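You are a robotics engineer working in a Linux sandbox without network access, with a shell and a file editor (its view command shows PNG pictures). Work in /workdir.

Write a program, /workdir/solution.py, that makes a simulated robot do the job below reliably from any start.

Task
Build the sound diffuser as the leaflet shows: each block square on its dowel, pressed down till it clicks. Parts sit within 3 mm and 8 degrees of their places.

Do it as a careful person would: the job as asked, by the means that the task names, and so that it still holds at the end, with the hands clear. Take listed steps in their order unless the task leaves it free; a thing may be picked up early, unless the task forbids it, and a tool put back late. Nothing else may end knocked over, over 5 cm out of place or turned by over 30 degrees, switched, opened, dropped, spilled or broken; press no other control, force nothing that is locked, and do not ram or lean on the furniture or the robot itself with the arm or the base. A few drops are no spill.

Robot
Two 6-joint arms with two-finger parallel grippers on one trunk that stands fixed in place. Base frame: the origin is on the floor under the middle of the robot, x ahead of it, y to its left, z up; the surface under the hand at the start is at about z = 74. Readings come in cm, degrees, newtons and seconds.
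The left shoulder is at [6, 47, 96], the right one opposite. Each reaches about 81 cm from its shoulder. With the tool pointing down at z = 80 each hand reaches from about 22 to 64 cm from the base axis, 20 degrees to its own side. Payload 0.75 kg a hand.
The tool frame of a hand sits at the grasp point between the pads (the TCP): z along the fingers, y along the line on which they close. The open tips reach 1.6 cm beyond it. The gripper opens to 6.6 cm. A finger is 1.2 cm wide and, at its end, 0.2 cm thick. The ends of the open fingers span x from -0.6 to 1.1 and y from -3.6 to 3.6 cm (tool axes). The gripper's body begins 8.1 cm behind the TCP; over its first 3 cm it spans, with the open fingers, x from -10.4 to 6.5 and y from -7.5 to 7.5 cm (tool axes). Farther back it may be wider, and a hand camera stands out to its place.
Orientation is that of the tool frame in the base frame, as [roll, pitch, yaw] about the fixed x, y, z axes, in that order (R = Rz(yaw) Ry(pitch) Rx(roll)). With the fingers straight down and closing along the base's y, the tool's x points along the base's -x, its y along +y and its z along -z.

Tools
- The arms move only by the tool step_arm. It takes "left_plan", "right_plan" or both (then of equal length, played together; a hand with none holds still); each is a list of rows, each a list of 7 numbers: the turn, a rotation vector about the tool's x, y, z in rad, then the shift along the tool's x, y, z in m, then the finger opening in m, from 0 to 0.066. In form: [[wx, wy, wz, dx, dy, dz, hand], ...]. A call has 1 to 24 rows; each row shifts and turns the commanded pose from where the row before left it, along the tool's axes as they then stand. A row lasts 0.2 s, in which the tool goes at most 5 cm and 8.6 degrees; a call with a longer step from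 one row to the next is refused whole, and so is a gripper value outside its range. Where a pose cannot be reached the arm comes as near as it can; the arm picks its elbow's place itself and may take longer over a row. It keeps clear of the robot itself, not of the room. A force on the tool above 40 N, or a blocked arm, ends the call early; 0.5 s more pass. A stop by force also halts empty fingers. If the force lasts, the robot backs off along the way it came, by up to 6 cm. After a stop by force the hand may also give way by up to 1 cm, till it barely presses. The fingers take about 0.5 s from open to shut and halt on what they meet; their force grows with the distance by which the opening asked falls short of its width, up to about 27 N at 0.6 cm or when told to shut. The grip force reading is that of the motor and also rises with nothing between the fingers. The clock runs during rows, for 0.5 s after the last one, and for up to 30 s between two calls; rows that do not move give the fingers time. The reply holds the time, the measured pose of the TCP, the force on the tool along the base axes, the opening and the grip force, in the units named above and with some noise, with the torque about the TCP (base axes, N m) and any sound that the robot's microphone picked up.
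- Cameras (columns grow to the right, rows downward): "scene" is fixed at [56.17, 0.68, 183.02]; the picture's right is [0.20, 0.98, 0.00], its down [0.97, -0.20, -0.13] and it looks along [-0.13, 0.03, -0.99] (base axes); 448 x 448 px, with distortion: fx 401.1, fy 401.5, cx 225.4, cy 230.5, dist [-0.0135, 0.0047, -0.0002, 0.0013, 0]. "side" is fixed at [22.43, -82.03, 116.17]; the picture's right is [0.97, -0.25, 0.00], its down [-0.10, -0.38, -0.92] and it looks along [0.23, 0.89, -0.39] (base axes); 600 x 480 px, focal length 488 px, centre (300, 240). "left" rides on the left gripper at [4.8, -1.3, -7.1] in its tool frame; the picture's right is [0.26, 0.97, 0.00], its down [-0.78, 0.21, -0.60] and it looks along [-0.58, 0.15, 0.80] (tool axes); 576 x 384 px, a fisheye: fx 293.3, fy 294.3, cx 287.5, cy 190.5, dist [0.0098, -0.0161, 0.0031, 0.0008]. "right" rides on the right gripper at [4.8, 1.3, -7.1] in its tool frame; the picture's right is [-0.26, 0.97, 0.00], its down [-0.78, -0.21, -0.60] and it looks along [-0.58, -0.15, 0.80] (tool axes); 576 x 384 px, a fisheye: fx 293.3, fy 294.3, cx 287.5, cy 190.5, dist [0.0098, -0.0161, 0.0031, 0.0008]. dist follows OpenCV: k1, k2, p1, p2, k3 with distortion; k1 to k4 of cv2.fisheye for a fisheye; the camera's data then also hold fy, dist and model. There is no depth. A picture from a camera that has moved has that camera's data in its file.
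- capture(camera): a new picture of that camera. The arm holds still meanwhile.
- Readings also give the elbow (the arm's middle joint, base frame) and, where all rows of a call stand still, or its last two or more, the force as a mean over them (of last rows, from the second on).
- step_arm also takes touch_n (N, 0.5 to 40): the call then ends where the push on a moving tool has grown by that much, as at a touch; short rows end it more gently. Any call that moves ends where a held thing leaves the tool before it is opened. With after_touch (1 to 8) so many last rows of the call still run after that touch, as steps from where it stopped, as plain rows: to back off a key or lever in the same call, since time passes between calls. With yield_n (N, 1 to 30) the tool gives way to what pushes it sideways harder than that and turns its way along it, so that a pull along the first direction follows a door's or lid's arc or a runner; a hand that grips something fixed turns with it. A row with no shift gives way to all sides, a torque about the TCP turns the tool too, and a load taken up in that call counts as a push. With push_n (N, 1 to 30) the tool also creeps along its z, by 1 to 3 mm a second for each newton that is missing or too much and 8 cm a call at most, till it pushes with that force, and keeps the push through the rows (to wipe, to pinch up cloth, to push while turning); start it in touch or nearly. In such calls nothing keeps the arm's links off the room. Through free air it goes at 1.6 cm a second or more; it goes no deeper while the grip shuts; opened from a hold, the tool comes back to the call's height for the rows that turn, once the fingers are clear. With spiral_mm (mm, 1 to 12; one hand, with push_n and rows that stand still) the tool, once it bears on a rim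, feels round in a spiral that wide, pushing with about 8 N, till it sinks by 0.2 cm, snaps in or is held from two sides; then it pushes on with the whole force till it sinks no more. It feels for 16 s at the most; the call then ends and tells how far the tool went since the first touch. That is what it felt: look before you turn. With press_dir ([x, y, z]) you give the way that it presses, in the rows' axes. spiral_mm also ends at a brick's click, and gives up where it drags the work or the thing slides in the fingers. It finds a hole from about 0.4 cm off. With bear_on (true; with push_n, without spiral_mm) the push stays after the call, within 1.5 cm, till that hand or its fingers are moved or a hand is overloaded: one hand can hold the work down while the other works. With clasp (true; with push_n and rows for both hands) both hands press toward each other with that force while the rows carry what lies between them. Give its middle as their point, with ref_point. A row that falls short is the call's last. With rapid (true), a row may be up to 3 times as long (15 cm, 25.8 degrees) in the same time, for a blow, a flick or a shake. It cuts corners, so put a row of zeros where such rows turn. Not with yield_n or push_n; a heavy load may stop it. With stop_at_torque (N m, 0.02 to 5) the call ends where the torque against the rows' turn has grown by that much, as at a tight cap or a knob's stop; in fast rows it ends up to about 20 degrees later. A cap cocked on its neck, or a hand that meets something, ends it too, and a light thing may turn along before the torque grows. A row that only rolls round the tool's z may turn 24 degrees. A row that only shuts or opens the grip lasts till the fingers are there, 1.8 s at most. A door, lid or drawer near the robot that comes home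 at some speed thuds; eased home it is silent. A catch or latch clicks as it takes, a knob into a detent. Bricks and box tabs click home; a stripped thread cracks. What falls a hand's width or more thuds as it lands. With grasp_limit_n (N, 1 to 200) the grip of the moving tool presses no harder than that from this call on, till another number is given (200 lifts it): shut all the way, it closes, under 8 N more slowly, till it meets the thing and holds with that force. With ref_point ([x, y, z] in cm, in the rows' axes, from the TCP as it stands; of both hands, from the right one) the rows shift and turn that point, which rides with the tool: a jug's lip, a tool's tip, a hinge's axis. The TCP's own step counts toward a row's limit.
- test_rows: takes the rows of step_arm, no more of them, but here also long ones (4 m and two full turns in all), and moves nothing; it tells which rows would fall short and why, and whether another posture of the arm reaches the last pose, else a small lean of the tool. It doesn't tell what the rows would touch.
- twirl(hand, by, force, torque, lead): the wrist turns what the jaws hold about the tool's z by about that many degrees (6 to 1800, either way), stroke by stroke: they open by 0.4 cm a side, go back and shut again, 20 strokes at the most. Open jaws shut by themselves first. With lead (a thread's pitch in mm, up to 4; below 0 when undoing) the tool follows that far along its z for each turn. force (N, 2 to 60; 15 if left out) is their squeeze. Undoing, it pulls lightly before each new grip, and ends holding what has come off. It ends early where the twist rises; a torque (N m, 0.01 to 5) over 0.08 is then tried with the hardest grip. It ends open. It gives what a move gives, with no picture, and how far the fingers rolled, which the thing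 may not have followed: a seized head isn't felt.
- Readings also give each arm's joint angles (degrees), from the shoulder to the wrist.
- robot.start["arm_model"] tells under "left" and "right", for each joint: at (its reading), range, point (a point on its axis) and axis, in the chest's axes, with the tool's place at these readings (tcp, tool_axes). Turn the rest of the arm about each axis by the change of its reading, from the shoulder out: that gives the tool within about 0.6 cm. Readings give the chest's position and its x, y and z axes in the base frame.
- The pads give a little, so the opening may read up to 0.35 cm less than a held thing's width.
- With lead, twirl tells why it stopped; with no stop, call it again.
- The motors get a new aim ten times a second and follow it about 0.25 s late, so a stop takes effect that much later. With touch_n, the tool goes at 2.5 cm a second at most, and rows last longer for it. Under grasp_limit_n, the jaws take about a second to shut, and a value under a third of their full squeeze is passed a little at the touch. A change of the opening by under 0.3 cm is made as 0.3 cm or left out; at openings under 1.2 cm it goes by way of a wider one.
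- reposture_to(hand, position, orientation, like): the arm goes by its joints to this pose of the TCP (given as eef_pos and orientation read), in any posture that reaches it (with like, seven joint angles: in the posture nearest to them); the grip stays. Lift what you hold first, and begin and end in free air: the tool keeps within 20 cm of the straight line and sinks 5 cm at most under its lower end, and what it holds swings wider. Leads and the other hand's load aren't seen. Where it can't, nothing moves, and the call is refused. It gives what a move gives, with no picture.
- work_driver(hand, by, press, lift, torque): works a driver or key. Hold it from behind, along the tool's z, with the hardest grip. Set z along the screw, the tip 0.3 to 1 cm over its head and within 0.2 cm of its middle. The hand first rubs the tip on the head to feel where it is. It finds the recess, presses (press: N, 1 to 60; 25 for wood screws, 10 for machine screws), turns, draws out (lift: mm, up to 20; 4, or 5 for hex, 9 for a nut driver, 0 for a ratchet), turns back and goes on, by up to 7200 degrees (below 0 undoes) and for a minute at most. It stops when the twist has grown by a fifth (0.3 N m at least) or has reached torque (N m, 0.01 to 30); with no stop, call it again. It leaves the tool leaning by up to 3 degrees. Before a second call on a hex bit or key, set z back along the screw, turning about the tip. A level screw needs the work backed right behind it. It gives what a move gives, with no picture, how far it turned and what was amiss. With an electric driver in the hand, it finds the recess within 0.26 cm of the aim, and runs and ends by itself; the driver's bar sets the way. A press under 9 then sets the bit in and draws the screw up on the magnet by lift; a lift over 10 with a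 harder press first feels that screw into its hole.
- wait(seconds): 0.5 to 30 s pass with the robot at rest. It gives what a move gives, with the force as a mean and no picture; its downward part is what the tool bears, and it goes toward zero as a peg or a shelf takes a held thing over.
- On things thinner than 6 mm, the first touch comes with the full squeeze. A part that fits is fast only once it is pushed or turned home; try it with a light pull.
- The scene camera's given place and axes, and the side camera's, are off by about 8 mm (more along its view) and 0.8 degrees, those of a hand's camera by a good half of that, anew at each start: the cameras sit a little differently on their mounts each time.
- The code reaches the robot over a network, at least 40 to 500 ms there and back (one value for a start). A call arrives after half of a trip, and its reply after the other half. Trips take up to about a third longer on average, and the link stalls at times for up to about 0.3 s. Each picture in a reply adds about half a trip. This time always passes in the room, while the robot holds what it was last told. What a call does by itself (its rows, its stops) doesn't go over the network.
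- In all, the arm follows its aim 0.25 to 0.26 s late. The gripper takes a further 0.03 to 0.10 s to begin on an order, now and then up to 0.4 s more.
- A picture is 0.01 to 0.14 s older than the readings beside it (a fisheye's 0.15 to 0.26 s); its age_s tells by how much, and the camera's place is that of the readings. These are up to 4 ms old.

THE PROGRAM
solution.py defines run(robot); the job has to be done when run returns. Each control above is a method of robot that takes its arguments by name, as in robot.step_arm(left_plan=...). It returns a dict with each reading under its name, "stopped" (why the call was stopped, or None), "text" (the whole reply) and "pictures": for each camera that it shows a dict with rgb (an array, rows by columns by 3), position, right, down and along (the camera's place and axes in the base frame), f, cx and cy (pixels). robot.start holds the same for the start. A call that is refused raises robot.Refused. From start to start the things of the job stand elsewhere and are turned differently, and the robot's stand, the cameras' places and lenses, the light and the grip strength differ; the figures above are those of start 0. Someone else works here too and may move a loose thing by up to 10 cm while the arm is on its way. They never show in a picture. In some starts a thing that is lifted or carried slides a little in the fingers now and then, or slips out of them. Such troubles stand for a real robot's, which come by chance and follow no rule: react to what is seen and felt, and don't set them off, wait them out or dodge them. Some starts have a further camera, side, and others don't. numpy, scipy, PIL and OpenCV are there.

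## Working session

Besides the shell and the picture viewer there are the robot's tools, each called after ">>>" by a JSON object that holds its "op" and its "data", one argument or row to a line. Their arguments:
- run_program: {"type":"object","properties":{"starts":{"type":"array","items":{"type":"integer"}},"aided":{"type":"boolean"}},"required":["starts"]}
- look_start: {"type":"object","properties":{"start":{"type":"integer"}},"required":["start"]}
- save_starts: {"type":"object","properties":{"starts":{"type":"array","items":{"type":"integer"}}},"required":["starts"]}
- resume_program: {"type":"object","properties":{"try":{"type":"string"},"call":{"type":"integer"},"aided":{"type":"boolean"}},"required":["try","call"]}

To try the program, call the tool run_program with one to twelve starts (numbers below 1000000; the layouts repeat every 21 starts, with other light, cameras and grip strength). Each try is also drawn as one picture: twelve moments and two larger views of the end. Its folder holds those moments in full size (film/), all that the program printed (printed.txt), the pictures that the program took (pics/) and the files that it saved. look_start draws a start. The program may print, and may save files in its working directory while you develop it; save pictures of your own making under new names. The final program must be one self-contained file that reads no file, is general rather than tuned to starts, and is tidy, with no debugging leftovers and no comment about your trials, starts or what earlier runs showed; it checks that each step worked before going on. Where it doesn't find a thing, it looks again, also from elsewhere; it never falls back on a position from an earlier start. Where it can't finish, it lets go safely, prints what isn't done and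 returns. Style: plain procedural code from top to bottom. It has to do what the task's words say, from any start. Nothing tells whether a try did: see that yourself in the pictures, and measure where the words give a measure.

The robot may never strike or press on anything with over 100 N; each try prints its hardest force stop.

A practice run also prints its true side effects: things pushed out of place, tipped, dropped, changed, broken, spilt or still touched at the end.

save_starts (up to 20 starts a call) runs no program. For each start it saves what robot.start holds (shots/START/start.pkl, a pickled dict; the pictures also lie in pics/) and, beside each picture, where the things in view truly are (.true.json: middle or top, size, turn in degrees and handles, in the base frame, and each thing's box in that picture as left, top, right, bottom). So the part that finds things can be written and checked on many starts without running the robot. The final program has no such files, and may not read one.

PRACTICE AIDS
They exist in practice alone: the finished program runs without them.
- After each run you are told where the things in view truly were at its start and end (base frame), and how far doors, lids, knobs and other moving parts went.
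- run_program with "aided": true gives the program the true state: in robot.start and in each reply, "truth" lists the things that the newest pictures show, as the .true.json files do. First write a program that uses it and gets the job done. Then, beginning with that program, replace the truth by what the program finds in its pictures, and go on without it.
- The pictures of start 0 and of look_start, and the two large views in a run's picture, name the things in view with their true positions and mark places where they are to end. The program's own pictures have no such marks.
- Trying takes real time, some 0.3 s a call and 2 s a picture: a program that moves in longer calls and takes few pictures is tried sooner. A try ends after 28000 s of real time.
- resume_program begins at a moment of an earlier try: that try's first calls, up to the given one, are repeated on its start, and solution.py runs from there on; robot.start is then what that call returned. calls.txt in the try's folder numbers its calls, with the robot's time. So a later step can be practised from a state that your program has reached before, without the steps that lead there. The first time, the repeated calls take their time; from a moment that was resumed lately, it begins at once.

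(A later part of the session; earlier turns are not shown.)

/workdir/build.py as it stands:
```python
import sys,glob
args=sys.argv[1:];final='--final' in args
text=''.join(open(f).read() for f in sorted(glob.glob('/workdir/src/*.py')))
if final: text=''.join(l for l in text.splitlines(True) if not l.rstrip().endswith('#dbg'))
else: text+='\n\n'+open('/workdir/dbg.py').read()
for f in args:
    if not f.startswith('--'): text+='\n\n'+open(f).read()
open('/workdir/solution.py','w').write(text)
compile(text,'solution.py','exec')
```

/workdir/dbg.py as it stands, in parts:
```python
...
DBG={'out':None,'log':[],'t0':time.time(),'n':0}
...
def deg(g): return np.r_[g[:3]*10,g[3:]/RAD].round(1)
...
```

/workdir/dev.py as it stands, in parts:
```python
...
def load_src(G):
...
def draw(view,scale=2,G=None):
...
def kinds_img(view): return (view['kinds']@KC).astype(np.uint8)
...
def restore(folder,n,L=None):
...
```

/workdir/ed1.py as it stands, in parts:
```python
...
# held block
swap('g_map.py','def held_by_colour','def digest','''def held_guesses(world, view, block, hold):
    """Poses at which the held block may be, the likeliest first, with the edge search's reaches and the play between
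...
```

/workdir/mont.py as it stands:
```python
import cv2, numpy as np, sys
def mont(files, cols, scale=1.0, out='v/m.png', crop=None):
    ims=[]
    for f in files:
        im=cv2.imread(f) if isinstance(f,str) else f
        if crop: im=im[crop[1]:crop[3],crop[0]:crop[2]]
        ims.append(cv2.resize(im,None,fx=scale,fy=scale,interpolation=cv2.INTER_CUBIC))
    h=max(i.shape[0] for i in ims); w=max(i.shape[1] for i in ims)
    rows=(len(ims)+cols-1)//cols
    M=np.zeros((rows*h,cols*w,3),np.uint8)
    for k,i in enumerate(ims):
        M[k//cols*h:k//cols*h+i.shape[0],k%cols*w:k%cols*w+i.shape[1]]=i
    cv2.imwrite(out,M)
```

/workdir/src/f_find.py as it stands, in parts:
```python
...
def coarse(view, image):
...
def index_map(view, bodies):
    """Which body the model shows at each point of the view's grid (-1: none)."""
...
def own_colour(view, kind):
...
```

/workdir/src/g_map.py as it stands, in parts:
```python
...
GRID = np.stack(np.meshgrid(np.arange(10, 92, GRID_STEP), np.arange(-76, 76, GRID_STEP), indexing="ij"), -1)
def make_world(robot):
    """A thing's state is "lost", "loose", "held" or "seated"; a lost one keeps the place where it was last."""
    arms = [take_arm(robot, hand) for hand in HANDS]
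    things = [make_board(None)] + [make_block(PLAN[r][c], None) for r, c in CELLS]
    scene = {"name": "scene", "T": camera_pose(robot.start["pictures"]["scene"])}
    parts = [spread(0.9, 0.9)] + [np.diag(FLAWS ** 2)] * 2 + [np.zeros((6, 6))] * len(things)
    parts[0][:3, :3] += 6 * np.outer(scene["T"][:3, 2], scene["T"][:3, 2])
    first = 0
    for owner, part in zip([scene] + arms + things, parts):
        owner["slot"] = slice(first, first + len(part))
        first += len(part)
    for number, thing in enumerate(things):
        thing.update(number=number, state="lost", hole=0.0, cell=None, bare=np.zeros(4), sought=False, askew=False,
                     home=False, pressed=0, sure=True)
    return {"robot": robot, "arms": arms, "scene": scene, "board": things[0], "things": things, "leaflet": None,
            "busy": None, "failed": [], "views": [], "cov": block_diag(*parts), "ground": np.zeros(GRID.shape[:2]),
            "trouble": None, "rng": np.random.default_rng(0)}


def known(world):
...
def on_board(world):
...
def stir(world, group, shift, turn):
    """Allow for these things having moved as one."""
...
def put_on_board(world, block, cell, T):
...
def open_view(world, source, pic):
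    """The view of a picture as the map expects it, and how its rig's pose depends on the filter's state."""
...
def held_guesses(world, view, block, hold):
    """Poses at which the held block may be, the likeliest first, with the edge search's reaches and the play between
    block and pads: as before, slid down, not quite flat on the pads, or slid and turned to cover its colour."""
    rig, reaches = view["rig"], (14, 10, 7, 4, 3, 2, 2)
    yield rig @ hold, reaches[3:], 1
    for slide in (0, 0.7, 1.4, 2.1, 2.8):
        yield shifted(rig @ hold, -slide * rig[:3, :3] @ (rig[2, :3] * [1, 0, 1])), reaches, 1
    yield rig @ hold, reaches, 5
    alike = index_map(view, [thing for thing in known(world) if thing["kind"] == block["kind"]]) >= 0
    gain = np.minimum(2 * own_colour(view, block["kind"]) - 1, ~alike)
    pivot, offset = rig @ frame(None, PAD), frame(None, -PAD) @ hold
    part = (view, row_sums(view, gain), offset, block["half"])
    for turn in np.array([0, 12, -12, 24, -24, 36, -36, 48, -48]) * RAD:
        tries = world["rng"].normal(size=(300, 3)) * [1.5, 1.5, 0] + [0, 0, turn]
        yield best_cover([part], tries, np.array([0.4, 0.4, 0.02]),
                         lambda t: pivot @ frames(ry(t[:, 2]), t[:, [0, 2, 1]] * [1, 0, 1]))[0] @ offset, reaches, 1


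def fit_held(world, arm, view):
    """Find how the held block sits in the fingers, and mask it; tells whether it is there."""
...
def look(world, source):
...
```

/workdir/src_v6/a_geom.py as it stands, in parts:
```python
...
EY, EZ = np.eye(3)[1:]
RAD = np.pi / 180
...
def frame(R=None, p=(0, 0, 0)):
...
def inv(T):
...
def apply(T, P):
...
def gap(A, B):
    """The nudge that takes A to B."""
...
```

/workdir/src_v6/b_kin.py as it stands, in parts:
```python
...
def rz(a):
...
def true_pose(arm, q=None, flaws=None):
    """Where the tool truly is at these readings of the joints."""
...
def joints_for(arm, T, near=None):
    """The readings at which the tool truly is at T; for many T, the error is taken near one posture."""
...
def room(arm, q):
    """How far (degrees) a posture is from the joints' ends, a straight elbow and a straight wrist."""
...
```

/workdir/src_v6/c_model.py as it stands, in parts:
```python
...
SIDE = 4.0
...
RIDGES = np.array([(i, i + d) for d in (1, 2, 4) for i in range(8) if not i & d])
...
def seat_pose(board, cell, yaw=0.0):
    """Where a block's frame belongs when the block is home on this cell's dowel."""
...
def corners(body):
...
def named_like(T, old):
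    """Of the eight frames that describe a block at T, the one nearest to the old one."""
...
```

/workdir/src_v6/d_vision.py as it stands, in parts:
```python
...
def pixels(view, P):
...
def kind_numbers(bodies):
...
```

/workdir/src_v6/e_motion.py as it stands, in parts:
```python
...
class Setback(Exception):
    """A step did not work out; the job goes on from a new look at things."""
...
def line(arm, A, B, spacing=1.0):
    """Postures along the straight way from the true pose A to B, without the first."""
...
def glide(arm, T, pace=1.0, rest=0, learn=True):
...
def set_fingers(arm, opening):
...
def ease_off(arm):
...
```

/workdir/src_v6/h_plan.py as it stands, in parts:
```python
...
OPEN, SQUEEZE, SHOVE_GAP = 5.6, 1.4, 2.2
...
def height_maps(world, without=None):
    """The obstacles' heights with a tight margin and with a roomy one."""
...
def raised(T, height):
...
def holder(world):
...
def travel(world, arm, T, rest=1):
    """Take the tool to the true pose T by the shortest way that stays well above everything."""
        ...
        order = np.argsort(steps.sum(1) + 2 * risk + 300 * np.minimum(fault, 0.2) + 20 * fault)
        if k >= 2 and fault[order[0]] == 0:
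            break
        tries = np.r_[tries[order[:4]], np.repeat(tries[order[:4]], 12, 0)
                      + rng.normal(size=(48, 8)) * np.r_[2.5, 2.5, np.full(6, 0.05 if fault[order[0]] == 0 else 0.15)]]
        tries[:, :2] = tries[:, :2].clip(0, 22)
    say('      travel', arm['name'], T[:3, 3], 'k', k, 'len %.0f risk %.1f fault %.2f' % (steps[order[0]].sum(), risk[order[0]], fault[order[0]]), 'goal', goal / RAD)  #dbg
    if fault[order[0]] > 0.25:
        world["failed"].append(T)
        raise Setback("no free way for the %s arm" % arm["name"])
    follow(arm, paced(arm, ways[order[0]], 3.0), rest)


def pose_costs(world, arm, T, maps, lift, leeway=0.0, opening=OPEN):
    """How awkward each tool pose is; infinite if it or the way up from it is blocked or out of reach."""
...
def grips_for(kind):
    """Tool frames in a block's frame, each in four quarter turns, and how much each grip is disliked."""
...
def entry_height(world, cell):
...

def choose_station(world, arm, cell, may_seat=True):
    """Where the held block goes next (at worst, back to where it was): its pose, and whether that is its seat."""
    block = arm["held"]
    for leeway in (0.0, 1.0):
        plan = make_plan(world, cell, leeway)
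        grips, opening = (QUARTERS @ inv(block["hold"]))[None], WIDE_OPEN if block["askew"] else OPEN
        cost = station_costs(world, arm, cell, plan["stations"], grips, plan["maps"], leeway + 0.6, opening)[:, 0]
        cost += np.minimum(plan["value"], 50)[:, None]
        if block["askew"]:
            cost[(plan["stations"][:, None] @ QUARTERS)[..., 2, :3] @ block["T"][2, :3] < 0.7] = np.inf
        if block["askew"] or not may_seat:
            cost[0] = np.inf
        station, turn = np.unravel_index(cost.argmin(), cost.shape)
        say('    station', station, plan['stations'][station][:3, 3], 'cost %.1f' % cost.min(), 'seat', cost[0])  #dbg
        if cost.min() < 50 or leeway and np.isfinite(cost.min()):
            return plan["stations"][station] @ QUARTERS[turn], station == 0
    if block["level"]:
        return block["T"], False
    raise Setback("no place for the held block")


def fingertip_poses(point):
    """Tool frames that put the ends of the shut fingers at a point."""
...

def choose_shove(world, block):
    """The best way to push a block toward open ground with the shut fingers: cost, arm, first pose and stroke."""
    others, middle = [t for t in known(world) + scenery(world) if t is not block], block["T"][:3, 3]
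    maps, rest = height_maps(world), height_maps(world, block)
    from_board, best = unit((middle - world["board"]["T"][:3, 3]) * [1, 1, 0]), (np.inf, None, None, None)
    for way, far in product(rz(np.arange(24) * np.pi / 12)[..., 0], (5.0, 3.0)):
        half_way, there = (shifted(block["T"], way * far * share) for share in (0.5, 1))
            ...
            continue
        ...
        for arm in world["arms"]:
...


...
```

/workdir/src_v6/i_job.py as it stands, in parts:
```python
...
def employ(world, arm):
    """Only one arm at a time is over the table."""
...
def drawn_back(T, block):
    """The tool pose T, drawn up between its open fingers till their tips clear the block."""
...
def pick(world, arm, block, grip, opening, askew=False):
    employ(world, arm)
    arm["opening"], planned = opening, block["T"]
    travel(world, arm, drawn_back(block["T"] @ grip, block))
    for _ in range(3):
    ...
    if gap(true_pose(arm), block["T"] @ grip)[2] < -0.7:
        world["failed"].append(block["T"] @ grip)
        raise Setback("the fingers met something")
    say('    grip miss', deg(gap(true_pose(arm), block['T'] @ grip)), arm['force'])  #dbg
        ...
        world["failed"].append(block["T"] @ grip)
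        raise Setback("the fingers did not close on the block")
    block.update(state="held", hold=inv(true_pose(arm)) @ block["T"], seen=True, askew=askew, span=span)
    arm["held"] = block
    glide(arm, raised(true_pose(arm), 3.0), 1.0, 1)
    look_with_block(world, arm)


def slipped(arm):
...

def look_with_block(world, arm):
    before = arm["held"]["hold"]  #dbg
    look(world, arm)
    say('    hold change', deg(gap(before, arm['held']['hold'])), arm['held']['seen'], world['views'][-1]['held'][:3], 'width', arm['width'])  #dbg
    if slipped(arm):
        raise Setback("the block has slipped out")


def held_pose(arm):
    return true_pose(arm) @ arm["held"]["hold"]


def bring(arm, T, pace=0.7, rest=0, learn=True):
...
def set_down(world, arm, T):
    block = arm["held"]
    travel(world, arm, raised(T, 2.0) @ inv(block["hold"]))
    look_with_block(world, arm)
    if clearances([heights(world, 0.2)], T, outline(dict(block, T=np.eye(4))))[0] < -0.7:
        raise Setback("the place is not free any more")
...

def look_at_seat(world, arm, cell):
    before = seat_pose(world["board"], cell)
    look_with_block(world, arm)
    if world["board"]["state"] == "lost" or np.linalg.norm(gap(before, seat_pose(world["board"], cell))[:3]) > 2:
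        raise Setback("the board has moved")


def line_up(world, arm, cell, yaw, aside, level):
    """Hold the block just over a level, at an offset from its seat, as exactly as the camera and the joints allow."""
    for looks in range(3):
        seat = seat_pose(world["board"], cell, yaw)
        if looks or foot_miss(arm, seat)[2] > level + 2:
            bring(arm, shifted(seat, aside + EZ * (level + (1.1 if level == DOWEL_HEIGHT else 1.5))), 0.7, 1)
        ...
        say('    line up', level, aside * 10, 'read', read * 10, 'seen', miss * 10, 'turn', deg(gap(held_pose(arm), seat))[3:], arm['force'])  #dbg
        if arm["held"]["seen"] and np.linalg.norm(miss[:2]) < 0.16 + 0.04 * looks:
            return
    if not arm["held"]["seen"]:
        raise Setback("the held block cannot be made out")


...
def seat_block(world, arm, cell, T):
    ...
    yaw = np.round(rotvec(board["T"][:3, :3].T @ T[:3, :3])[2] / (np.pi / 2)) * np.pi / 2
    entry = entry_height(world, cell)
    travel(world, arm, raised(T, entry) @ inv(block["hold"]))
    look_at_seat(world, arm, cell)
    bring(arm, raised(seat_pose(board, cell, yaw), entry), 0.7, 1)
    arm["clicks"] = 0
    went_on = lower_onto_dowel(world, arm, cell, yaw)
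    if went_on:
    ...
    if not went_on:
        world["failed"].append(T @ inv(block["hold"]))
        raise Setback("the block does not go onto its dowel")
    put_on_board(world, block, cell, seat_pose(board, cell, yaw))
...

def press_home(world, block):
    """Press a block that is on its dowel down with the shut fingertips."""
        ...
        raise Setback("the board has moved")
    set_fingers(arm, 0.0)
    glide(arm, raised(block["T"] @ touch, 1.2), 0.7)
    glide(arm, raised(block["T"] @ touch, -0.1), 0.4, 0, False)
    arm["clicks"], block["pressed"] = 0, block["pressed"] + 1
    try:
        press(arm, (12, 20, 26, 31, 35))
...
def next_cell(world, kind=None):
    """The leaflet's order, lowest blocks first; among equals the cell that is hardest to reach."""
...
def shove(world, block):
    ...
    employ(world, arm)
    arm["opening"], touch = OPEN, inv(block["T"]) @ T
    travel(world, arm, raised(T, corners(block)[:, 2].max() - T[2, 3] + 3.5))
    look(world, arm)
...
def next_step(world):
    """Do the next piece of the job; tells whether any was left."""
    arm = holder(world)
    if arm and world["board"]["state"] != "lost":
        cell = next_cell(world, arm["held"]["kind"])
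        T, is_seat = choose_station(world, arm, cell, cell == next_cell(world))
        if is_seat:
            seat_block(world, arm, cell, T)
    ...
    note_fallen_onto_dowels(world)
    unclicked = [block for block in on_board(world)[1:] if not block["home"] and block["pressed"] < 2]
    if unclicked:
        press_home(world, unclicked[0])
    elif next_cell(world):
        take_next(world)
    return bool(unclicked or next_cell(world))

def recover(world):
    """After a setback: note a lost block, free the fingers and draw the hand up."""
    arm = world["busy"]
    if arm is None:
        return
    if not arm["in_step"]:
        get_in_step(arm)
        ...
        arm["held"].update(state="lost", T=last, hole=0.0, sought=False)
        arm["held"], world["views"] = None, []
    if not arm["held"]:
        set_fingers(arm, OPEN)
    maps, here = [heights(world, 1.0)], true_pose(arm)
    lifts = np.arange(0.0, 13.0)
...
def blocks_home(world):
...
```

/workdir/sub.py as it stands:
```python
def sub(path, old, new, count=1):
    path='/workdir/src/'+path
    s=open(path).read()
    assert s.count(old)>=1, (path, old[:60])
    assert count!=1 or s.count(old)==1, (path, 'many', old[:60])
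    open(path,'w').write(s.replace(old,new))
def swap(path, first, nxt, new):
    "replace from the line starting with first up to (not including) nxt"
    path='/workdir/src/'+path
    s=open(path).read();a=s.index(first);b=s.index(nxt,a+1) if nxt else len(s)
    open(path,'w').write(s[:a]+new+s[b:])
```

```bash
cd /workdir && python3 - <<'E'
from sub import *
sub('g_map.py','''[1, 0, 1]))[0] @ offset, reaches, 1''','''[1, 0, 1]))[0] @ offset, reaches, 4''')
E
cat > t57.py <<'E'
# show held fits: run:n ...
from dev import *
import sys
say=print
load_src(globals())
ims=[]
for a in sys.argv[1:]:
    s,n=a.split(':');F=glob.glob('runs/%s'%s)[0];n=int(n);print(a)
    w,arm,pic=restore(F,n)
    for t in w['things']: t.setdefault('level',True)
    view,_=open_view(w,arm,pic);fit_held(w,arm,view);view['edges']=view['held'][3];ims.append(draw(view,1))
mont(ims,3,1.0,'v/a.png')
E
python3 t57.py 018*127:13 018*129:99 018*123:135 022*212:91 022*212:93 022*219:101 | cut -c1-100
```

```text
018*127:13
        held 2/96 1739.0 504.0 [ 0.2  0.  -0.  -0.   0.3  0. ] -0.07
        held 11/87 1554.0 549.0 [-2.5 -0.1  0.1 -0.   0.3  0.1] 0.01
        held 15/88 1518.0 442.0 [-3.7  0.   6.  -0.  -0.2  0.1] 0.06
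        held 29/86 1885.0 14.0 [ 3.8  0.1 14.8 -0.2 -2.1  0.4] 0.29
        held 27/86 1824.0 11.0 [ 2.9  0.  16.4 -0.2 -3.6  0.5] 0.27
        held 10/82 1548.0 0.0 [ 2.3  0.  26.8 -0.   1.1  0.2] 0.08
        held 24/92 1547.0 540.0 [-2.6 -1.3 -0.3 -1.3  0.6  2.6] 0.13
        held 16/62 1116.0 3.0 [-12.3   2.   35.8  -1.6   4.4   1.9] 0.18
        held 38/79 1257.0 3.0 [-10.1   2.3  30.1  -0.9  13.6   3. ] 0.38
        held 16/59 1133.0 3.0 [-10.6   1.4  35.8  -1.  -17.    2.1] 0.16
        held 75/81 1463.0 2.0 [-3.9 -0.4 13.6 -2.2 32.2  2.3] 0.76
        held 17/45 1243.0 4.0 [ -7.9   0.7  31.3  -1.  -24.4   2.3] 0.24
        held 74/81 1469.0 1.0 [-3.8 -0.4 13.4 -2.2 32.4  2.3] 0.75
        held 37/62 1284.0 5.0 [ -8.5   0.2  30.2  -0.4 -35.6   3.1] 0.42
        held 23/53 1170.0 31.0 [-6.4 -0.4 11.8 -2.6 45.1  1.2] 0.25
        held 41/76 1275.0 3.0 [-10.   -0.5  30.   -0.  -50.1   3.1] 0.34
018*129:99
        held 0/69 1133.0 1369.0 [-0.   0.   0.1 -0.   0.   0. ] -0.30
        held 0/69 1129.0 1369.0 [-0.1  0.   0.1  0.   0.1  0. ] -0.30
        held 0/66 1092.0 1091.0 [-3.1 -0.   6.4  0.   0.1 -0. ] -0.31
        held 12/62 1021.0 603.0 [-10.7   0.2  21.1   0.1  -4.    0.2] -0.03
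        held 12/62 1002.0 571.0 [-11.    0.3  22.9   0.1  -1.3   0.3] -0.02
        held 12/63 989.0 552.0 [-11.2   0.3  24.1   0.    1.2   0.4] -0.02
        held 8/75 1097.0 1335.0 [-0.6  2.6 -0.   1.4  0.   1.7] -0.21
        held 25/59 959.0 0.0 [-10.9  -2.1  52.6  -1.8  -0.3  -0.1] 0.33
        held 23/57 942.0 0.0 [-8.9 -2.  53.5 -1.5  9.5  0.3] 0.29
        held 24/56 936.0 0.0 [-14.8  -2.6  52.9  -2.  -11.1  -0.3] 0.30
        held 24/77 1019.0 0.0 [-2.8 -1.3 47.3 -0.6 20.5  1.1] 0.19
        held 24/78 991.0 0.0 [ -9.   -2.1  49.3  -0.4 -19.3  -0.7] 0.19
        held 40/84 1204.0 2.0 [ 4.8  0.3 37.3 -0.7 30.7  0.7] 0.33
        held 17/67 460.0 0.0 [-17.6  -4.1  67.   -1.  -34.9  -0.8] 0.07
        held 14/68 637.0 0.0 [-15.9  -2.8  62.   -1.   50.5  -1. ] -0.01
        held 37/83 1183.0 2.0 [  4.2  -1.3  38.7   3.9 -45.6  -1. ] 0.26
018*123:135
        held 16/98 2011.0 919.0 [-2.7 -0.1  1.8  0.4 -0.3 -0.1] 0.01
        held 20/98 1960.0 998.0 [-3.2 -0.  -0.1  0.6 -2.4 -0.1] 0.03
        held 41/99 2220.0 435.0 [ 1.2  0.3 12.7  0.3  9.5  0.1] 0.29
        held 36/94 2139.0 320.0 [ 2.   0.  17.9  0.5  5.6 -0.2] 0.28
        held 32/90 2057.0 226.0 [ 2.6 -0.1 22.9  0.7  2.8 -0.4] 0.27
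        held 61/83 1832.0 11.0 [ 2.7 -0.3 37.8  0.7 -2.2 -0.9] 0.64
        held 27/98 1965.0 959.0 [-3.1  0.4 -0.   3.2 -2.1  0.8] 0.10
        held 78/83 1833.0 1.0 [ 2.5 -1.3 37.9  3.  -2.2 -0.5] 0.83
022*212:91
        held 10/92 2360.0 135.0 [-0.2 -0.1 -0.8 -0.  -0.6  0. ] 0.08
        held 11/92 2414.0 143.0 [ 0.7  0.1 -2.1  0.  -0.6  0. ] 0.09
        held 29/81 2158.0 117.0 [ 6.1  0.1  4.3 -0.2 -0.6  0.4] 0.31
        held 9/82 1932.0 108.0 [10.9  0.1  8.2  0.1 -0.6 -0.1] 0.07
        held 25/82 1520.0 31.0 [17.2 -0.  15.7  0.   2.2  0.1] 0.25
        held 13/79 1332.0 11.0 [20.5  0.1 19.4  0.  -1.2 -0.1] 0.12
        held 12/89 2417.0 143.0 [ 1.1 -0.1 -2.3  0.5 -0.2 -0.2] 0.10
        held 41/87 1890.0 18.0 [-20.9   0.3  19.4  -0.2  -3.8   1. ] 0.40
        held 41/68 1942.0 36.0 [-19.1   0.6  16.7  -0.3  14.7   0.8] 0.48
        held 49/88 1857.0 0.0 [-20.4   0.8  23.1  -2.3 -17.    0.5] 0.45
        held 40/70 1962.0 21.0 [-16.7   0.3  18.   -0.6  26.4   0.7] 0.43
        held 87/91 1873.0 0.0 [-17.9   0.8  22.1  -0.6 -29.    1. ] 0.79
        held 42/91 1957.0 13.0 [-15.    0.1  18.3  -0.1  40.4   1.7] 0.30
        held 87/91 1873.0 0.0 [-17.9   0.8  22.1  -0.6 -29.    1. ] 0.79
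        held 45/89 1903.0 8.0 [-16.9   1.   20.8  -0.8  45.4   0.9] 0.33
        held 53/88 1871.0 5.0 [-17.1   0.6  21.2   0.8 -32.3   2.1] 0.45
022*212:93
        held 11/91 2263.0 108.0 [-0.2 -0.   1.3 -0.1  1.4 -0. ] 0.09
        held 6/87 2206.0 99.0 [ 1.1 -0.   2.4 -0.   2.8 -0. ] 0.04
        held 28/82 2191.0 106.0 [ 6.5  0.1  2.9 -0.2 -0.9  0.4] 0.29
        held 5/80 1863.0 85.0 [10.4 -0.   9.7 -0.  -0.7 -0. ] 0.03
        held 24/80 1465.0 23.0 [17.2 -0.  16.5 -0.1  0.6  0. ] 0.25
        held 28/80 1428.0 12.0 [17.5  0.  18.1  0.  -3.4 -0. ] 0.29
        held 10/90 2238.0 115.0 [ 0.4 -0.7  1.4  0.2  0.5  0.7] 0.08
        held 42/86 1894.0 19.0 [-20.9   0.4  19.5  -1.1  -4.1   1.2] 0.41
        held 46/70 1926.0 42.0 [-19.    1.   17.   -0.1  15.8   1. ] 0.53
        held 52/90 1851.0 0.0 [-20.5   0.7  23.1  -2.5 -16.1   0.8] 0.47
        held 45/70 1942.0 27.0 [-17.3   0.7  18.1  -0.   24.5   1.2] 0.50
        held 86/90 1872.0 0.0 [-17.9   0.8  22.   -0.6 -28.9   1.1] 0.79
        held 49/93 1979.0 24.0 [-13.9   0.5  16.7  -0.1  37.6   1.1] 0.37
        held 87/90 1872.0 0.0 [-17.9   0.8  22.   -0.6 -28.9   1.1] 0.80
        held 45/90 1923.0 4.0 [-16.7   0.7  20.5  -1.   45.1   0.9] 0.32
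        held 66/89 1881.0 3.0 [-17.1   0.5  21.1   0.8 -32.    2.3] 0.58
022*219:101
        held 35/41 2231.0 6.0 [-0.   0.2 -0.   0.2 -0.1 -0. ] 0.74
        held 35/41 2231.0 6.0 [-0.   0.2 -0.   0.2 -0.1 -0. ] 0.74
        held 14/61 1914.0 4.0 [ 5.   0.2  5.1  0.2 -0.2  0. ] 0.20
        held 13/57 1644.0 4.0 [ 9.6  0.2  9.7  0.2  0.  -0. ] 0.19
        held 12/50 1359.0 4.0 [15.1  0.1 15.4  0.2 -0.3 -0. ] 0.19
        held 6/51 1141.0 1.0 [19.7  0.1 20.   0.2 -0.1 -0. ] 0.08
        held 35/41 2230.0 6.0 [-0.   0.2 -0.   0.3 -0.  -0.1] 0.74
        held 14/58 1806.0 37.0 [-30.3  -2.8  20.5  -0.8  -2.   -2. ] 0.17
        held 9/55 1586.0 22.0 [-39.4  -3.1  33.5  -0.7  13.5  -2.8] 0.06
        held 21/76 1872.0 34.0 [-27.1  -3.   20.5   0.1 -13.4  -2.2] 0.18
        held 10/57 1684.0 22.0 [-34.4  -2.6  29.6  -1.6  26.6  -1.6] 0.04
        held 13/79 1851.0 33.0 [-27.6  -3.4  23.9   1.4 -28.9  -3.2] 0.03
        held 9/75 1793.0 20.0 [-31.6  -1.6  25.2  -0.8  39.   -1.6] -0.03
        held 15/63 1939.0 1.0 [-18.   -1.6  22.6  -0.7 -43.4  -0.9] 0.07
        held 10/75 1842.0 19.0 [-33.5  -1.2  22.2   3.4  53.5  -1.6] -0.06
        held 23/67 2149.0 9.0 [-13.1   0.2  14.    0.3 -53.8  -0.3] 0.15
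```

View /workdir/v/a.png

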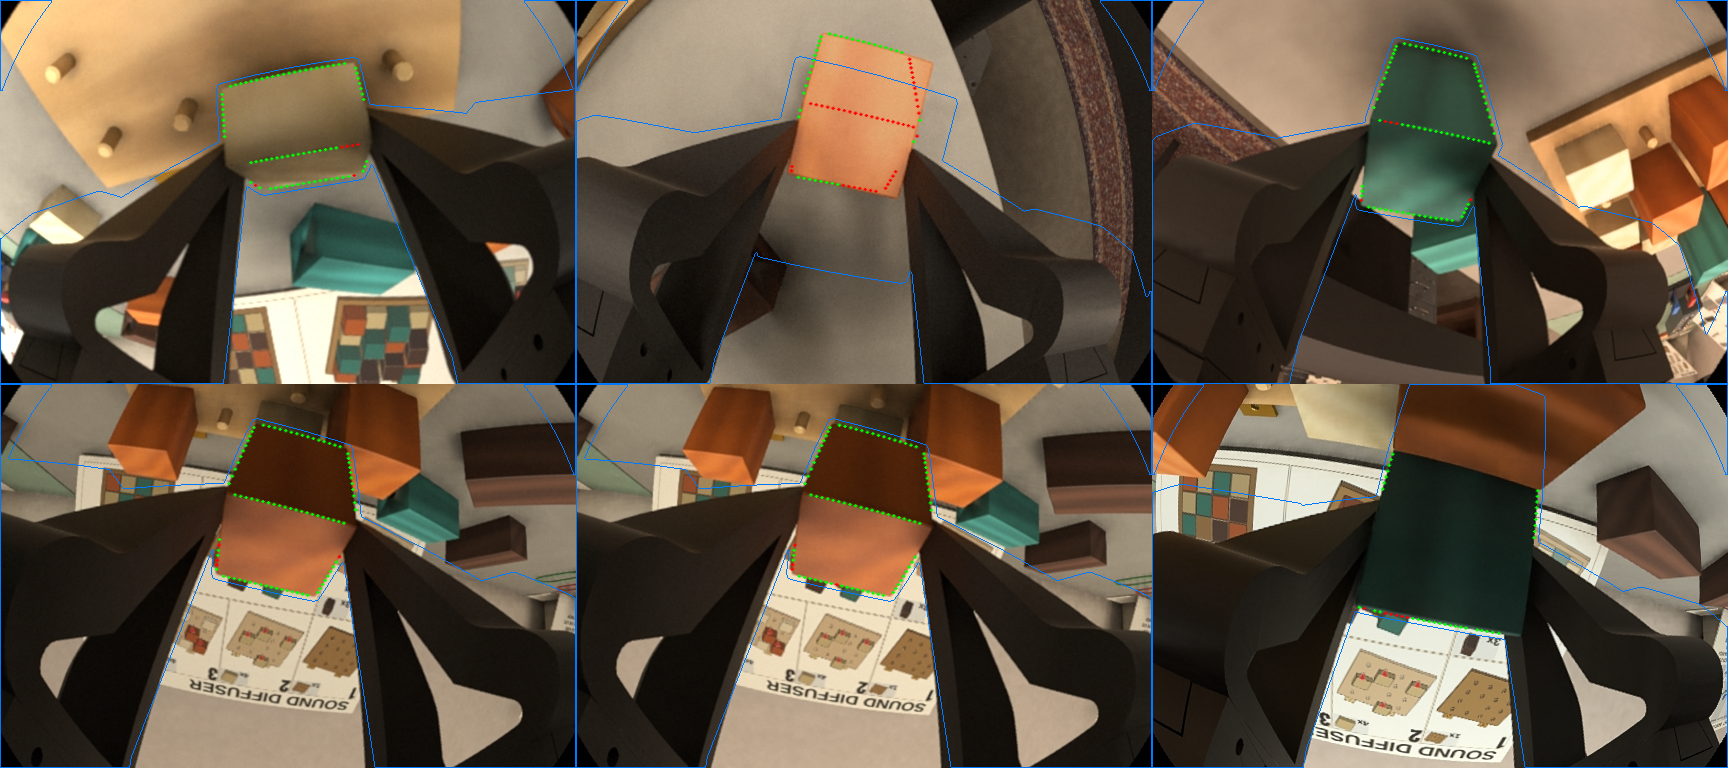

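```bash
cd /workdir && cat > t58.py <<'E'
from dev import *
say=lambda *a:None
load_src(globals())
w,arm,pic=restore('runs/018_start129',99)
view,_=open_view(w,arm,pic);b=arm['held'];ims=[kinds_img(view)]
for k,(T,r,p) in enumerate(held_guesses(w,view,b,b['hold'])):
    print(k,deg(gap(b['hold'],inv(view['rig'])@T)))
    if k in(7,9):
        im=pic['rgb'][...,::-1].copy();uv=np.int32(pixels(view,corners(dict(b,T=T))))
        for i,j in RIDGES: cv2.line(im,tuple(uv[i]),tuple(uv[j]),(0,255,0))
        ims.append(im)
mont(ims,3,1.0,'v/a.png')
E
python3 t58.py; grep -n -A12 "\[98\]" runs/018_start129/out.txt | cut -c1-200
```

```text
0 [ 0. -0.  0. -0.  0.  0.]
1 [ 0. -0.  0. -0.  0.  0.]
2 [-3.  -0.   6.3 -0.   0.   0. ]
3 [-6.  -0.  12.6 -0.   0.   0. ]
4 [-9.  0. 19. -0.  0.  0.]
5 [-12.   -0.   25.3  -0.    0.    0. ]
6 [ 0. -0.  0. -0.  0.  0.]
7 [-10.9   0.   52.9   0.    0.1  -0. ]
8 [-9.5  0.  54.3 -0.  10.1 -0. ]
9 [-13.2   0.   51.    0.  -11.    0. ]
10 [-2.7  0.  47.  -0.  20.1 -0. ]
11 [ -8.7  -0.   48.1   0.  -18.4  -0. ]
12 [ 4.8  0.  37.9 -0.  31.7 -0. ]
13 [-18.4   0.   68.5   0.  -36.6   0. ]
14 [-16.6   0.   62.6  -0.   50.2  -0. ]
15 [ -1.8  -0.   45.9  -0.  -53.5   0. ]
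370:      [98] left known 15 right 4 vague [14] wrong [] sup 169/186
371-    hold change [ 0.1  1.  -0.4 -0.5  0.2  0.4] True ((69.0, 69.0), 2784.0, 0.0) width 3.91
372-    station 251 [33. 20. 76.] cost 7.0 seat [inf inf inf inf]
373-      travel left [33.25 20.29 78.57] k 2 len 61 risk 2.5 fault 0.00 goal [ 30.58  27.57 113.33  38.4   50.    57.5 ]
374-DROP orange row 18 of 20 [33.22 19.78 79.09] 598.3
375-SETBACK injected drop 601.6
376-    station 236 [33. 19. 76.] cost 6.3 seat [inf inf inf inf]
377-      travel left [33.24 19.29 78.57] k 2 len 2 risk 0.0 fault 0.00 goal [ 31.83  27.98 112.53  38.87  49.43  59.54]
378-        held 0.0 3 69.0 0.0 1133.0 1369.0
379-        held 0.0 0 69.0 0.0 1129.0 1369.0
380-        held 0.7 0 66.0 0.0 1092.0 1091.0
381-        held 1.4 0 62.0 12.0 1021.0 603.0
382-        held None 0 89.0 58.0 1282.0 3.0
```

View /workdir/v/a.png

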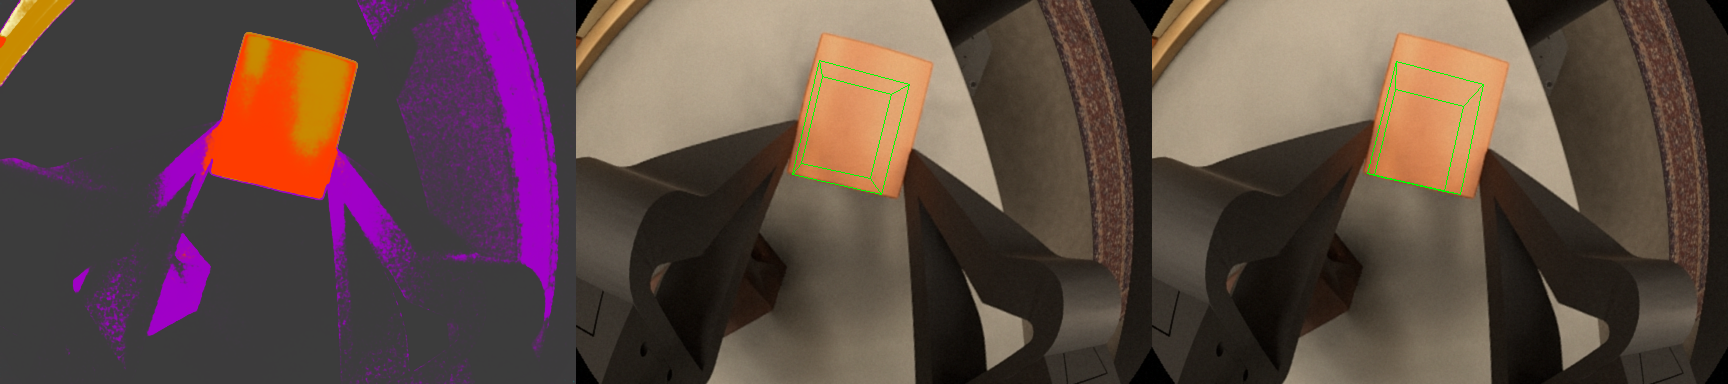

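```bash
cd /workdir && cat > ed2.py <<'E'
from sub import *
sub('g_map.py','''    alike = index_map(view, [thing for thing in known(world) if thing["kind"] == block["kind"]]) >= 0
    gain = np.minimum(2 * own_colour(view, block["kind"]) - 1, ~alike)
''','''    kinds, behind = coarse(view, view["kinds"]), kind_numbers(known(world))[index_map(view, known(world))]
    background = np.maximum(kinds[..., 0], np.take_along_axis(kinds, behind[..., None], 2)[..., 0])
    gain = own_colour(view, block["kind"]) - background
''')
sub('g_map.py','''home=False, pressed=0, sure=True)''','''home=False, pressed=0, squared=0, sure=True)''')
sub('g_map.py','''"busy": None, "failed": [], "views": [], "cov": block_diag(*parts), "ground": np.zeros(GRID.shape[:2]),
            "trouble": None, "rng"''','''"busy": None, "trying": [], "failed": [], "views": [], "cov": block_diag(*parts),
            "ground": np.zeros(GRID.shape[:2]), "trouble": None, "rng"''')
sub('h_plan.py','''        world["failed"].append(T)
''','')
sub('h_plan.py','''def choose_shove(world, block):''','''def choose_pose(world, block, poses, lift, opening):
    """The arm and the one of these tool poses with which it best gets at a block on the board."""
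    maps = height_maps(world, block)
    cost = np.array([pose_costs(world, arm, poses, maps, lift, 0.5, opening) + 0.2 * (arm is not world["busy"])
                     for arm in world["arms"]])
    if not np.isfinite(cost.min()):
        raise Setback("no way to get at the %s block on the board" % block["kind"])
    hand, k = np.unravel_index(cost.argmin(), cost.shape)
    return world["arms"][hand], poses[k]


def choose_shove(world, block):''')
J='i_job.py'
sub(J,'''    arm["opening"], planned = opening, block["T"]
''','''    arm["opening"], planned, world["trying"] = opening, block["T"], [block["T"] @ grip]
''')
sub(J,'''        world["failed"].append(block["T"] @ grip)
        raise Setback("the fingers met''','''        raise Setback("the fingers met''')
sub(J,'''        world["failed"].append(block["T"] @ grip)
        raise Setback("the fingers did''','''        raise Setback("the fingers did''')
sub(J,'''seen=True, askew=askew, span=span)''','''span=span, askew=askew, fit_to_seat=not askew)''')
swap(J,'def look_with_block','def held_pose','''def look_with_block(world, arm):
    """Tells whether the block still sits in the fingers as it did."""
    before = arm["held"]["hold"]
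    look(world, arm)
    say('    hold change', deg(gap(before, arm['held']['hold'])), arm['held']['seen'], world['views'][-1]['held'][:3], 'width', arm['width'])  #dbg
    if slipped(arm):
        raise Setback("the block has slipped out")
    return (abs(gap(before, arm["held"]["hold"])) < np.repeat([0.8, 10 * RAD], 3)).all()


''')
sub(J,'''    travel(world, arm, raised(T, 2.0) @ inv(block["hold"]))
    look_with_block(world, arm)
''','''    world["trying"] = [T @ inv(block["hold"])]
    travel(world, arm, raised(T, 3.0) @ inv(block["hold"]))
    if not look_with_block(world, arm):
        raise Setback("the block has slid in the fingers")
''')
swap(J,'def look_at_seat','def line_up','''def look_at_seat(world, arm, cell):
    before = seat_pose(world["board"], cell)
    if not look_with_block(world, arm):
        raise Setback("the block has slid in the fingers")
    if world["board"]["state"] == "lost" or np.linalg.norm(gap(before, seat_pose(world["board"], cell))[:3]) > 2:
        raise Setback("the board has moved")
    if not arm["held"]["seen"]:
        arm["held"]["fit_to_seat"] = False
        raise Setback("the held block cannot be made out")


''')
sub(J,'''        if arm["held"]["seen"] and np.linalg.norm(miss[:2]) < 0.16 + 0.04 * looks:
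            return
    if not arm["held"]["seen"]:
        raise Setback("the held block cannot be made out")
''','''        if np.linalg.norm(miss[:2]) < 0.16 + 0.04 * looks:
            return
''')
sub(J,'''    entry = entry_height(world, cell)
    travel(world, arm, raised(T, entry) @ inv(block["hold"]))
''','''    entry, grip = entry_height(world, cell), T @ inv(block["hold"])
    world["trying"], higher = [grip], raised(grip, entry + 1.5)
    travel(world, arm, higher if room(arm, joints_for(arm, higher)) > 3 else raised(grip, entry))
''')
sub(J,'''        look_at_seat(world, arm, cell)
        went_on = foot_miss''','''        look_with_block(world, arm)
        went_on = foot_miss''')
sub(J,'''        world["failed"].append(T @ inv(block["hold"]))
''','')
swap(J,'def press_home','    set_fingers(arm, 0.0)','''def go_to_seated(world, arm, block, T, hover):
    """Bring the open hand to the pose hover, on its way to the pose T at a block on the board, and look."""
    employ(world, arm)
    arm["opening"], world["trying"] = OPEN, [T]
    travel(world, arm, hover)
    before = block["T"]
    look(world, arm)
    if block["state"] != "seated" or np.linalg.norm(gap(before, block["T"])[:3]) > 2:
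        raise Setback("the board has moved")


def square_seat(world, block):
    return named_like(seat_pose(world["board"], block["cell"]), block["T"])


def square_up(world, block):
    """Turn a block that sits askew on its dowel square, by shutting the fingers on it in line with the board."""
    block["squared"] += 1
    grips = grips_for(block["kind"])[0].reshape(-1, 4, 4)
    arm, T = choose_pose(world, block, square_seat(world, block) @ grips, 4.5, OPEN)
    say('  SQUARE', block['cell'], deg(gap(square_seat(world, block), block['T'])))  #dbg
    grip = inv(world["board"]["T"]) @ T
    go_to_seated(world, arm, block, T, drawn_back(T, block))
    glide(arm, drawn_back(world["board"]["T"] @ grip, block), 1.0, 1)
    glide(arm, world["board"]["T"] @ grip, 0.7)
    for opening in (SIDE - SQUEEZE, SIDE - SQUEEZE, OPEN):
        set_fingers(arm, opening)
    put_on_board(world, block, block["cell"], square_seat(world, block))
    glide(arm, drawn_back(true_pose(arm), block), 1.0, 1, False)
    stir(world, on_board(world), 0.2, 2)
    look(world, arm)
    say('    squared', deg(gap(square_seat(world, block), block['T'])))  #dbg


def press_home(world, block):
    """Press a block that is on its dowel down with the shut fingertips."""
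    block["pressed"] += 1
    arm, T = choose_pose(world, block, fingertip_poses(apply(block["T"], EZ * block["half"][2])), 2.0, 0.0)
    touch = inv(block["T"]) @ T
    go_to_seated(world, arm, block, T, raised(T, 2.2))
''')
sub(J,'''    arm["clicks"], block["pressed"] = 0, block["pressed"] + 1
''','''    arm["clicks"] = 0
''')
sub(J,'''    arm["opening"], touch = OPEN, inv(block["T"]) @ T
''','''    arm["opening"], touch, world["trying"] = OPEN, inv(block["T"]) @ T, [T]
''')
sub(J,'''    arm = holder(world)
    if arm and world["board"]["state"] != "lost":
        cell = next_cell(world, arm["held"]["kind"])
        T, is_seat = choose_station(world, arm, cell, cell == next_cell(world))
''','''    arm, world["trying"] = holder(world), []
    if arm and world["board"]["state"] != "lost":
        cell = next_cell(world, arm["held"]["kind"])
        T, is_seat = choose_station(world, arm, cell, arm["held"]["fit_to_seat"] and cell == next_cell(world))
''')
sub(J,'''    unclicked = [block for block in on_board(world)[1:] if not block["home"] and block["pressed"] < 2]
    if unclicked:
''','''    crooked = [block for block in on_board(world)[1:] if twist(world, block) > 4 * RAD and block["squared"] < 2]
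    unclicked = [block for block in on_board(world)[1:] if not block["home"] and block["pressed"] < 3]
    if crooked:
        square_up(world, crooked[0])
    elif unclicked:
''')
sub(J,'''    return bool(unclicked or next_cell(world))''','''    return bool(crooked or unclicked or next_cell(world))''')
sub(J,'''def square_up(world, block):''','''def twist(world, block):
    return abs(gap(square_seat(world, block), block["T"])[5])


def square_up(world, block):''')
sub(J,'''    """After a setback: note a lost block, free the fingers and draw the hand up."""
    arm = world["busy"]
    if arm is None:
        return
''','''    """After a setback: note a lost block or else the pose that failed, free the fingers and draw the hand up."""
    arm, tried = world["busy"], world["trying"]
    world["trying"] = []
    if arm is None:
        return
''')
sub(J,'''        arm["held"], world["views"] = None, []
''','''        arm["held"], world["views"] = None, []
    else:
        world["failed"] += tried
''')
sub('h_plan.py','''def choose_station(world, arm, cell, may_seat=True):''','''def choose_station(world, arm, cell, may_seat):''')
sub('h_plan.py','''        if block["askew"] or not may_seat:''','''        if not may_seat:''')
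E
python3 ed2.py && python3 t57.py 018*127:13 018*129:99 018*123:135 022*212:91 022*212:93 022*219:101 | awk '/^0/{print;next} $NF>0.6' | cut -c1-100; python3 build.py --final && python3 lint.py
```

```text
018*127:13
        held 74/81 1467.0 3.0 [-3.8 -0.4 13.5 -2.2 32.3  2.3] 0.75
        held 74/81 1469.0 2.0 [-3.8 -0.4 13.4 -2.2 32.4  2.3] 0.75
018*129:99
        held 66/66 1285.0 0.0 [ 4.5  0.8 31.2 -1.3  0.1  0.3] 0.88
018*123:135
        held 61/83 1832.0 11.0 [ 2.7 -0.3 37.8  0.7 -2.2 -0.9] 0.64
        held 78/83 1833.0 1.0 [ 2.5 -1.3 37.9  3.  -2.2 -0.5] 0.83
022*212:91
        held 87/91 1873.0 0.0 [-17.9   0.8  22.1  -0.6 -29.    1. ] 0.79
        held 88/91 1874.0 0.0 [-17.9   0.8  22.1  -0.6 -29.    1. ] 0.80
022*212:93
        held 87/90 1872.0 0.0 [-17.9   0.8  22.   -0.6 -28.9   1.1] 0.80
        held 87/90 1872.0 0.0 [-17.9   0.8  22.   -0.6 -28.9   1.1] 0.80
022*219:101
        held 35/41 2231.0 6.0 [-0.   0.2 -0.   0.2 -0.1 -0. ] 0.74
        held 35/41 2231.0 6.0 [-0.   0.2 -0.   0.2 -0.1 -0. ] 0.74
        held 35/41 2230.0 6.0 [-0.   0.2 -0.   0.3 -0.  -0.1] 0.74
2251 lines
```

```bash
cd /workdir && cat > twist.py <<'E'
# practice only: leave blocks twisted on their dowels to exercise square_up
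_let_go,_press,_next=let_go,press,next_step
def n_on(): return len(on_board(DBG['world']))-1
def press(arm,forces):
    if forces[0]==8 and n_on() in (0,1,4): return ease_off(arm)
    _press(arm,forces)
def let_go(arm):
    b=arm['held']
    if b['cell']:
        a=[0,10,-12,10,-10,6,0][n_on()]*RAD;T=held_pose(arm)
        say('TWIST',b['cell'],a/RAD,b['home'])
        bring(arm,T@frame(rz(np.array(a))),0.4,1,False)
    _let_go(arm)
def next_step(world):
    if len(blocks_home(world))>=6 and not holder(world): return False
    return _next(world)
E
python3 build.py twist.py
```

```text
(no output)
```

>>> {"op": "run_program", "data": {
  "starts": [215,216]
}}

```text
start 215: the program ran to its end; ended at 639 s after 404 calls; force stops 0; side effects: none; picture: runs/023_start215/film.png
truly, at the start (base frame, cm): diffuser board middle [49.5, -3.0, 74.6], turned -90.0 degrees; cream diffuser block middle [58.7, 11.6, 75.2], turned -49.0 degrees; cream diffuser block middle [35.9, -20.5, 75.2], turned 179.0 degrees; cream diffuser block middle [30.4, -29.9, 75.2], turned 104.0 degrees; cream diffuser block middle [51.7, 10.8, 75.2], turned -88.0 degrees; orange diffuser block middle [34.3, 12.8, 76.0], turned 141.0 degrees; orange diffuser block middle [42.9, 12.0, 76.0], turned 21.0 degrees; orange diffuser block middle [45.5, 32.5, 76.0], turned 170.0 degrees; orange diffuser block middle [42.6, -28.7, 76.0], turned -64.0 degrees; teal diffuser block middle [56.3, 24.1, 76.0], turned -93.0 degrees; teal diffuser block middle [55.6, -23.5, 76.0], turned 179.0 degrees; teal diffuser block middle [66.1, 30.2, 76.0], turned 70.0 degrees; teal diffuser block middle [57.4, -17.2, 76.0], turned -8.0 degrees; brown diffuser block middle [32.0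, -3.7, 76.0], turned 92.0 degrees; brown diffuser block middle [46.7, 23.1, 76.0], turned 35.0 degrees; brown diffuser block middle [33.3, -11.5, 76.0], turned 173.0 degrees
truly, at the end (base frame, cm): diffuser board middle [50.4, 0.7, 74.6], turned -62.0 degrees; cream diffuser block middle [50.5, -6.4, 76.5], turned -154.0 degrees; cream diffuser block middle [44.8, -4.7, 76.5], turned 118.0 degrees; cream diffuser block middle [53.9, 5.0, 76.5], turned 29.0 degrees; cream diffuser block middle [40.8, 2.7, 76.5], turned -163.0 degrees; orange diffuser block middle [34.3, 12.8, 76.0], turned 141.0 degrees; orange diffuser block middle [42.9, 12.0, 76.0], turned 21.0 degrees; orange diffuser block middle [46.5, 1.0, 77.7], turned -61.0 degrees; orange diffuser block middle [57.8, -2.4, 77.7], turned -148.0 degrees; teal diffuser block middle [56.3, 24.1, 76.0], turned -93.0 degrees; teal diffuser block middle [55.6, -23.5, 76.0], turned 179.0 degrees; teal diffuser block middle [66.1, 30.2, 76.0], turned 70.0 degrees; teal diffuser block middle [57.4, -17.2, 76.0], turned -8.0 degrees; brown diffuser block middle [32.0, -3.7, 76.0], turned 92.0 degrees; brown diffuser block middle [46.7, 23.1, 76.0], turned 35.0 degrees; brown diffuser block middle [33.3, -11.5, 76.0], turned 174.0 degrees
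not done: the teal block in row 1, column 1
not done: the brown block in row 1, column 3
not done: the orange block in row 2, column 1
not done: the brown block in row 2, column 2
not done: the teal block in row 2, column 4
not done: the brown block in row 3, column 1
not done: the teal block in row 3, column 3
not done: the teal block in row 4, column 2
not done: the orange block in row 4, column 4
last setback: None
setbacks None clock 638.8 looks 100 home 6

start 216: the program ran to its end; ended at 459 s after 322 calls; force stops 0; side effects: none; picture: runs/023_start216/film.png
truly, at the start (base frame, cm): diffuser board middle [49.5, 7.0, 74.6], turned -90.0 degrees; cream diffuser block middle [34.1, 30.8, 75.2], turned -153.0 degrees; cream diffuser block middle [59.5, -10.1, 75.2], turned 47.0 degrees; cream diffuser block middle [31.4, -17.5, 75.2], turned -58.0 degrees; cream diffuser block middle [32.1, 11.9, 75.2], turned 1.0 degrees; orange diffuser block middle [59.4, 31.3, 76.0], turned -95.0 degrees; orange diffuser block middle [62.2, 40.9, 76.0], turned 80.0 degrees; orange diffuser block middle [37.3, 23.1, 76.0], turned -179.0 degrees; orange diffuser block middle [29.2, -2.1, 76.0], turned 165.0 degrees; teal diffuser block middle [50.3, 42.5, 76.0], turned 163.0 degrees; teal diffuser block middle [45.3, -10.3, 76.0], turned 108.0 degrees; teal diffuser block middle [69.0, 32.9, 76.0], turned -176.0 degrees; teal diffuser block middle [38.5, -14.4, 76.0], turned 88.0 degrees; brown diffuser block middle [38.9, 42.2, 76.0], turned 71.0 degrees; brown diffuser block middle [50.1, 28.0, 76.0], turned 53.0 degrees; brown diffuser block middle [54.7, -24.1, 76.0], turned 45.0 degrees
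truly, at the end (base frame, cm): diffuser board middle [48.6, 6.5, 74.6], turned -87.0 degrees; cream diffuser block middle [53.5, 8.9, 76.5], turned 1.0 degrees; cream diffuser block middle [40.7, 12.4, 76.5], turned -177.0 degrees; cream diffuser block middle [41.2, 4.0, 76.5], turned 93.0 degrees; cream diffuser block middle [45.6, 0.0, 76.5], turned 92.0 degrees; orange diffuser block middle [59.4, 31.3, 76.0], turned -95.0 degrees; orange diffuser block middle [62.2, 40.9, 76.0], turned 80.0 degrees; orange diffuser block middle [54.0, 0.5, 77.7], turned 99.0 degrees; orange diffuser block middle [41.4, -0.2, 77.7], turned -88.0 degrees; teal diffuser block middle [50.3, 42.5, 76.0], turned 163.0 degrees; teal diffuser block middle [45.3, -10.3, 76.0], turned 108.0 degrees; teal diffuser block middle [69.0, 32.9, 76.0], turned -176.0 degrees; teal diffuser block middle [38.5, -14.4, 76.0], turned 88.0 degrees; brown diffuser block middle [38.9, 42.2, 76.0], turned 71.0 degrees; brown diffuser block middle [50.1, 28.0, 76.0], turned 53.0 degrees; brown diffuser block middle [54.7, -24.1, 76.0], turned 45.0 degrees
not done: the teal block in row 1, column 1
not done: the brown block in row 1, column 3
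not done: the orange block in row 2, column 1
not done: the brown block in row 2, column 2
not done: the teal block in row 2, column 4
not done: the brown block in row 3, column 1
not done: the orange block in row 3, column 2
not done: the teal block in row 3, column 3
not done: the teal block in row 4, column 2
last setback: None
setbacks None clock 458.8 looks 81 home 6
```

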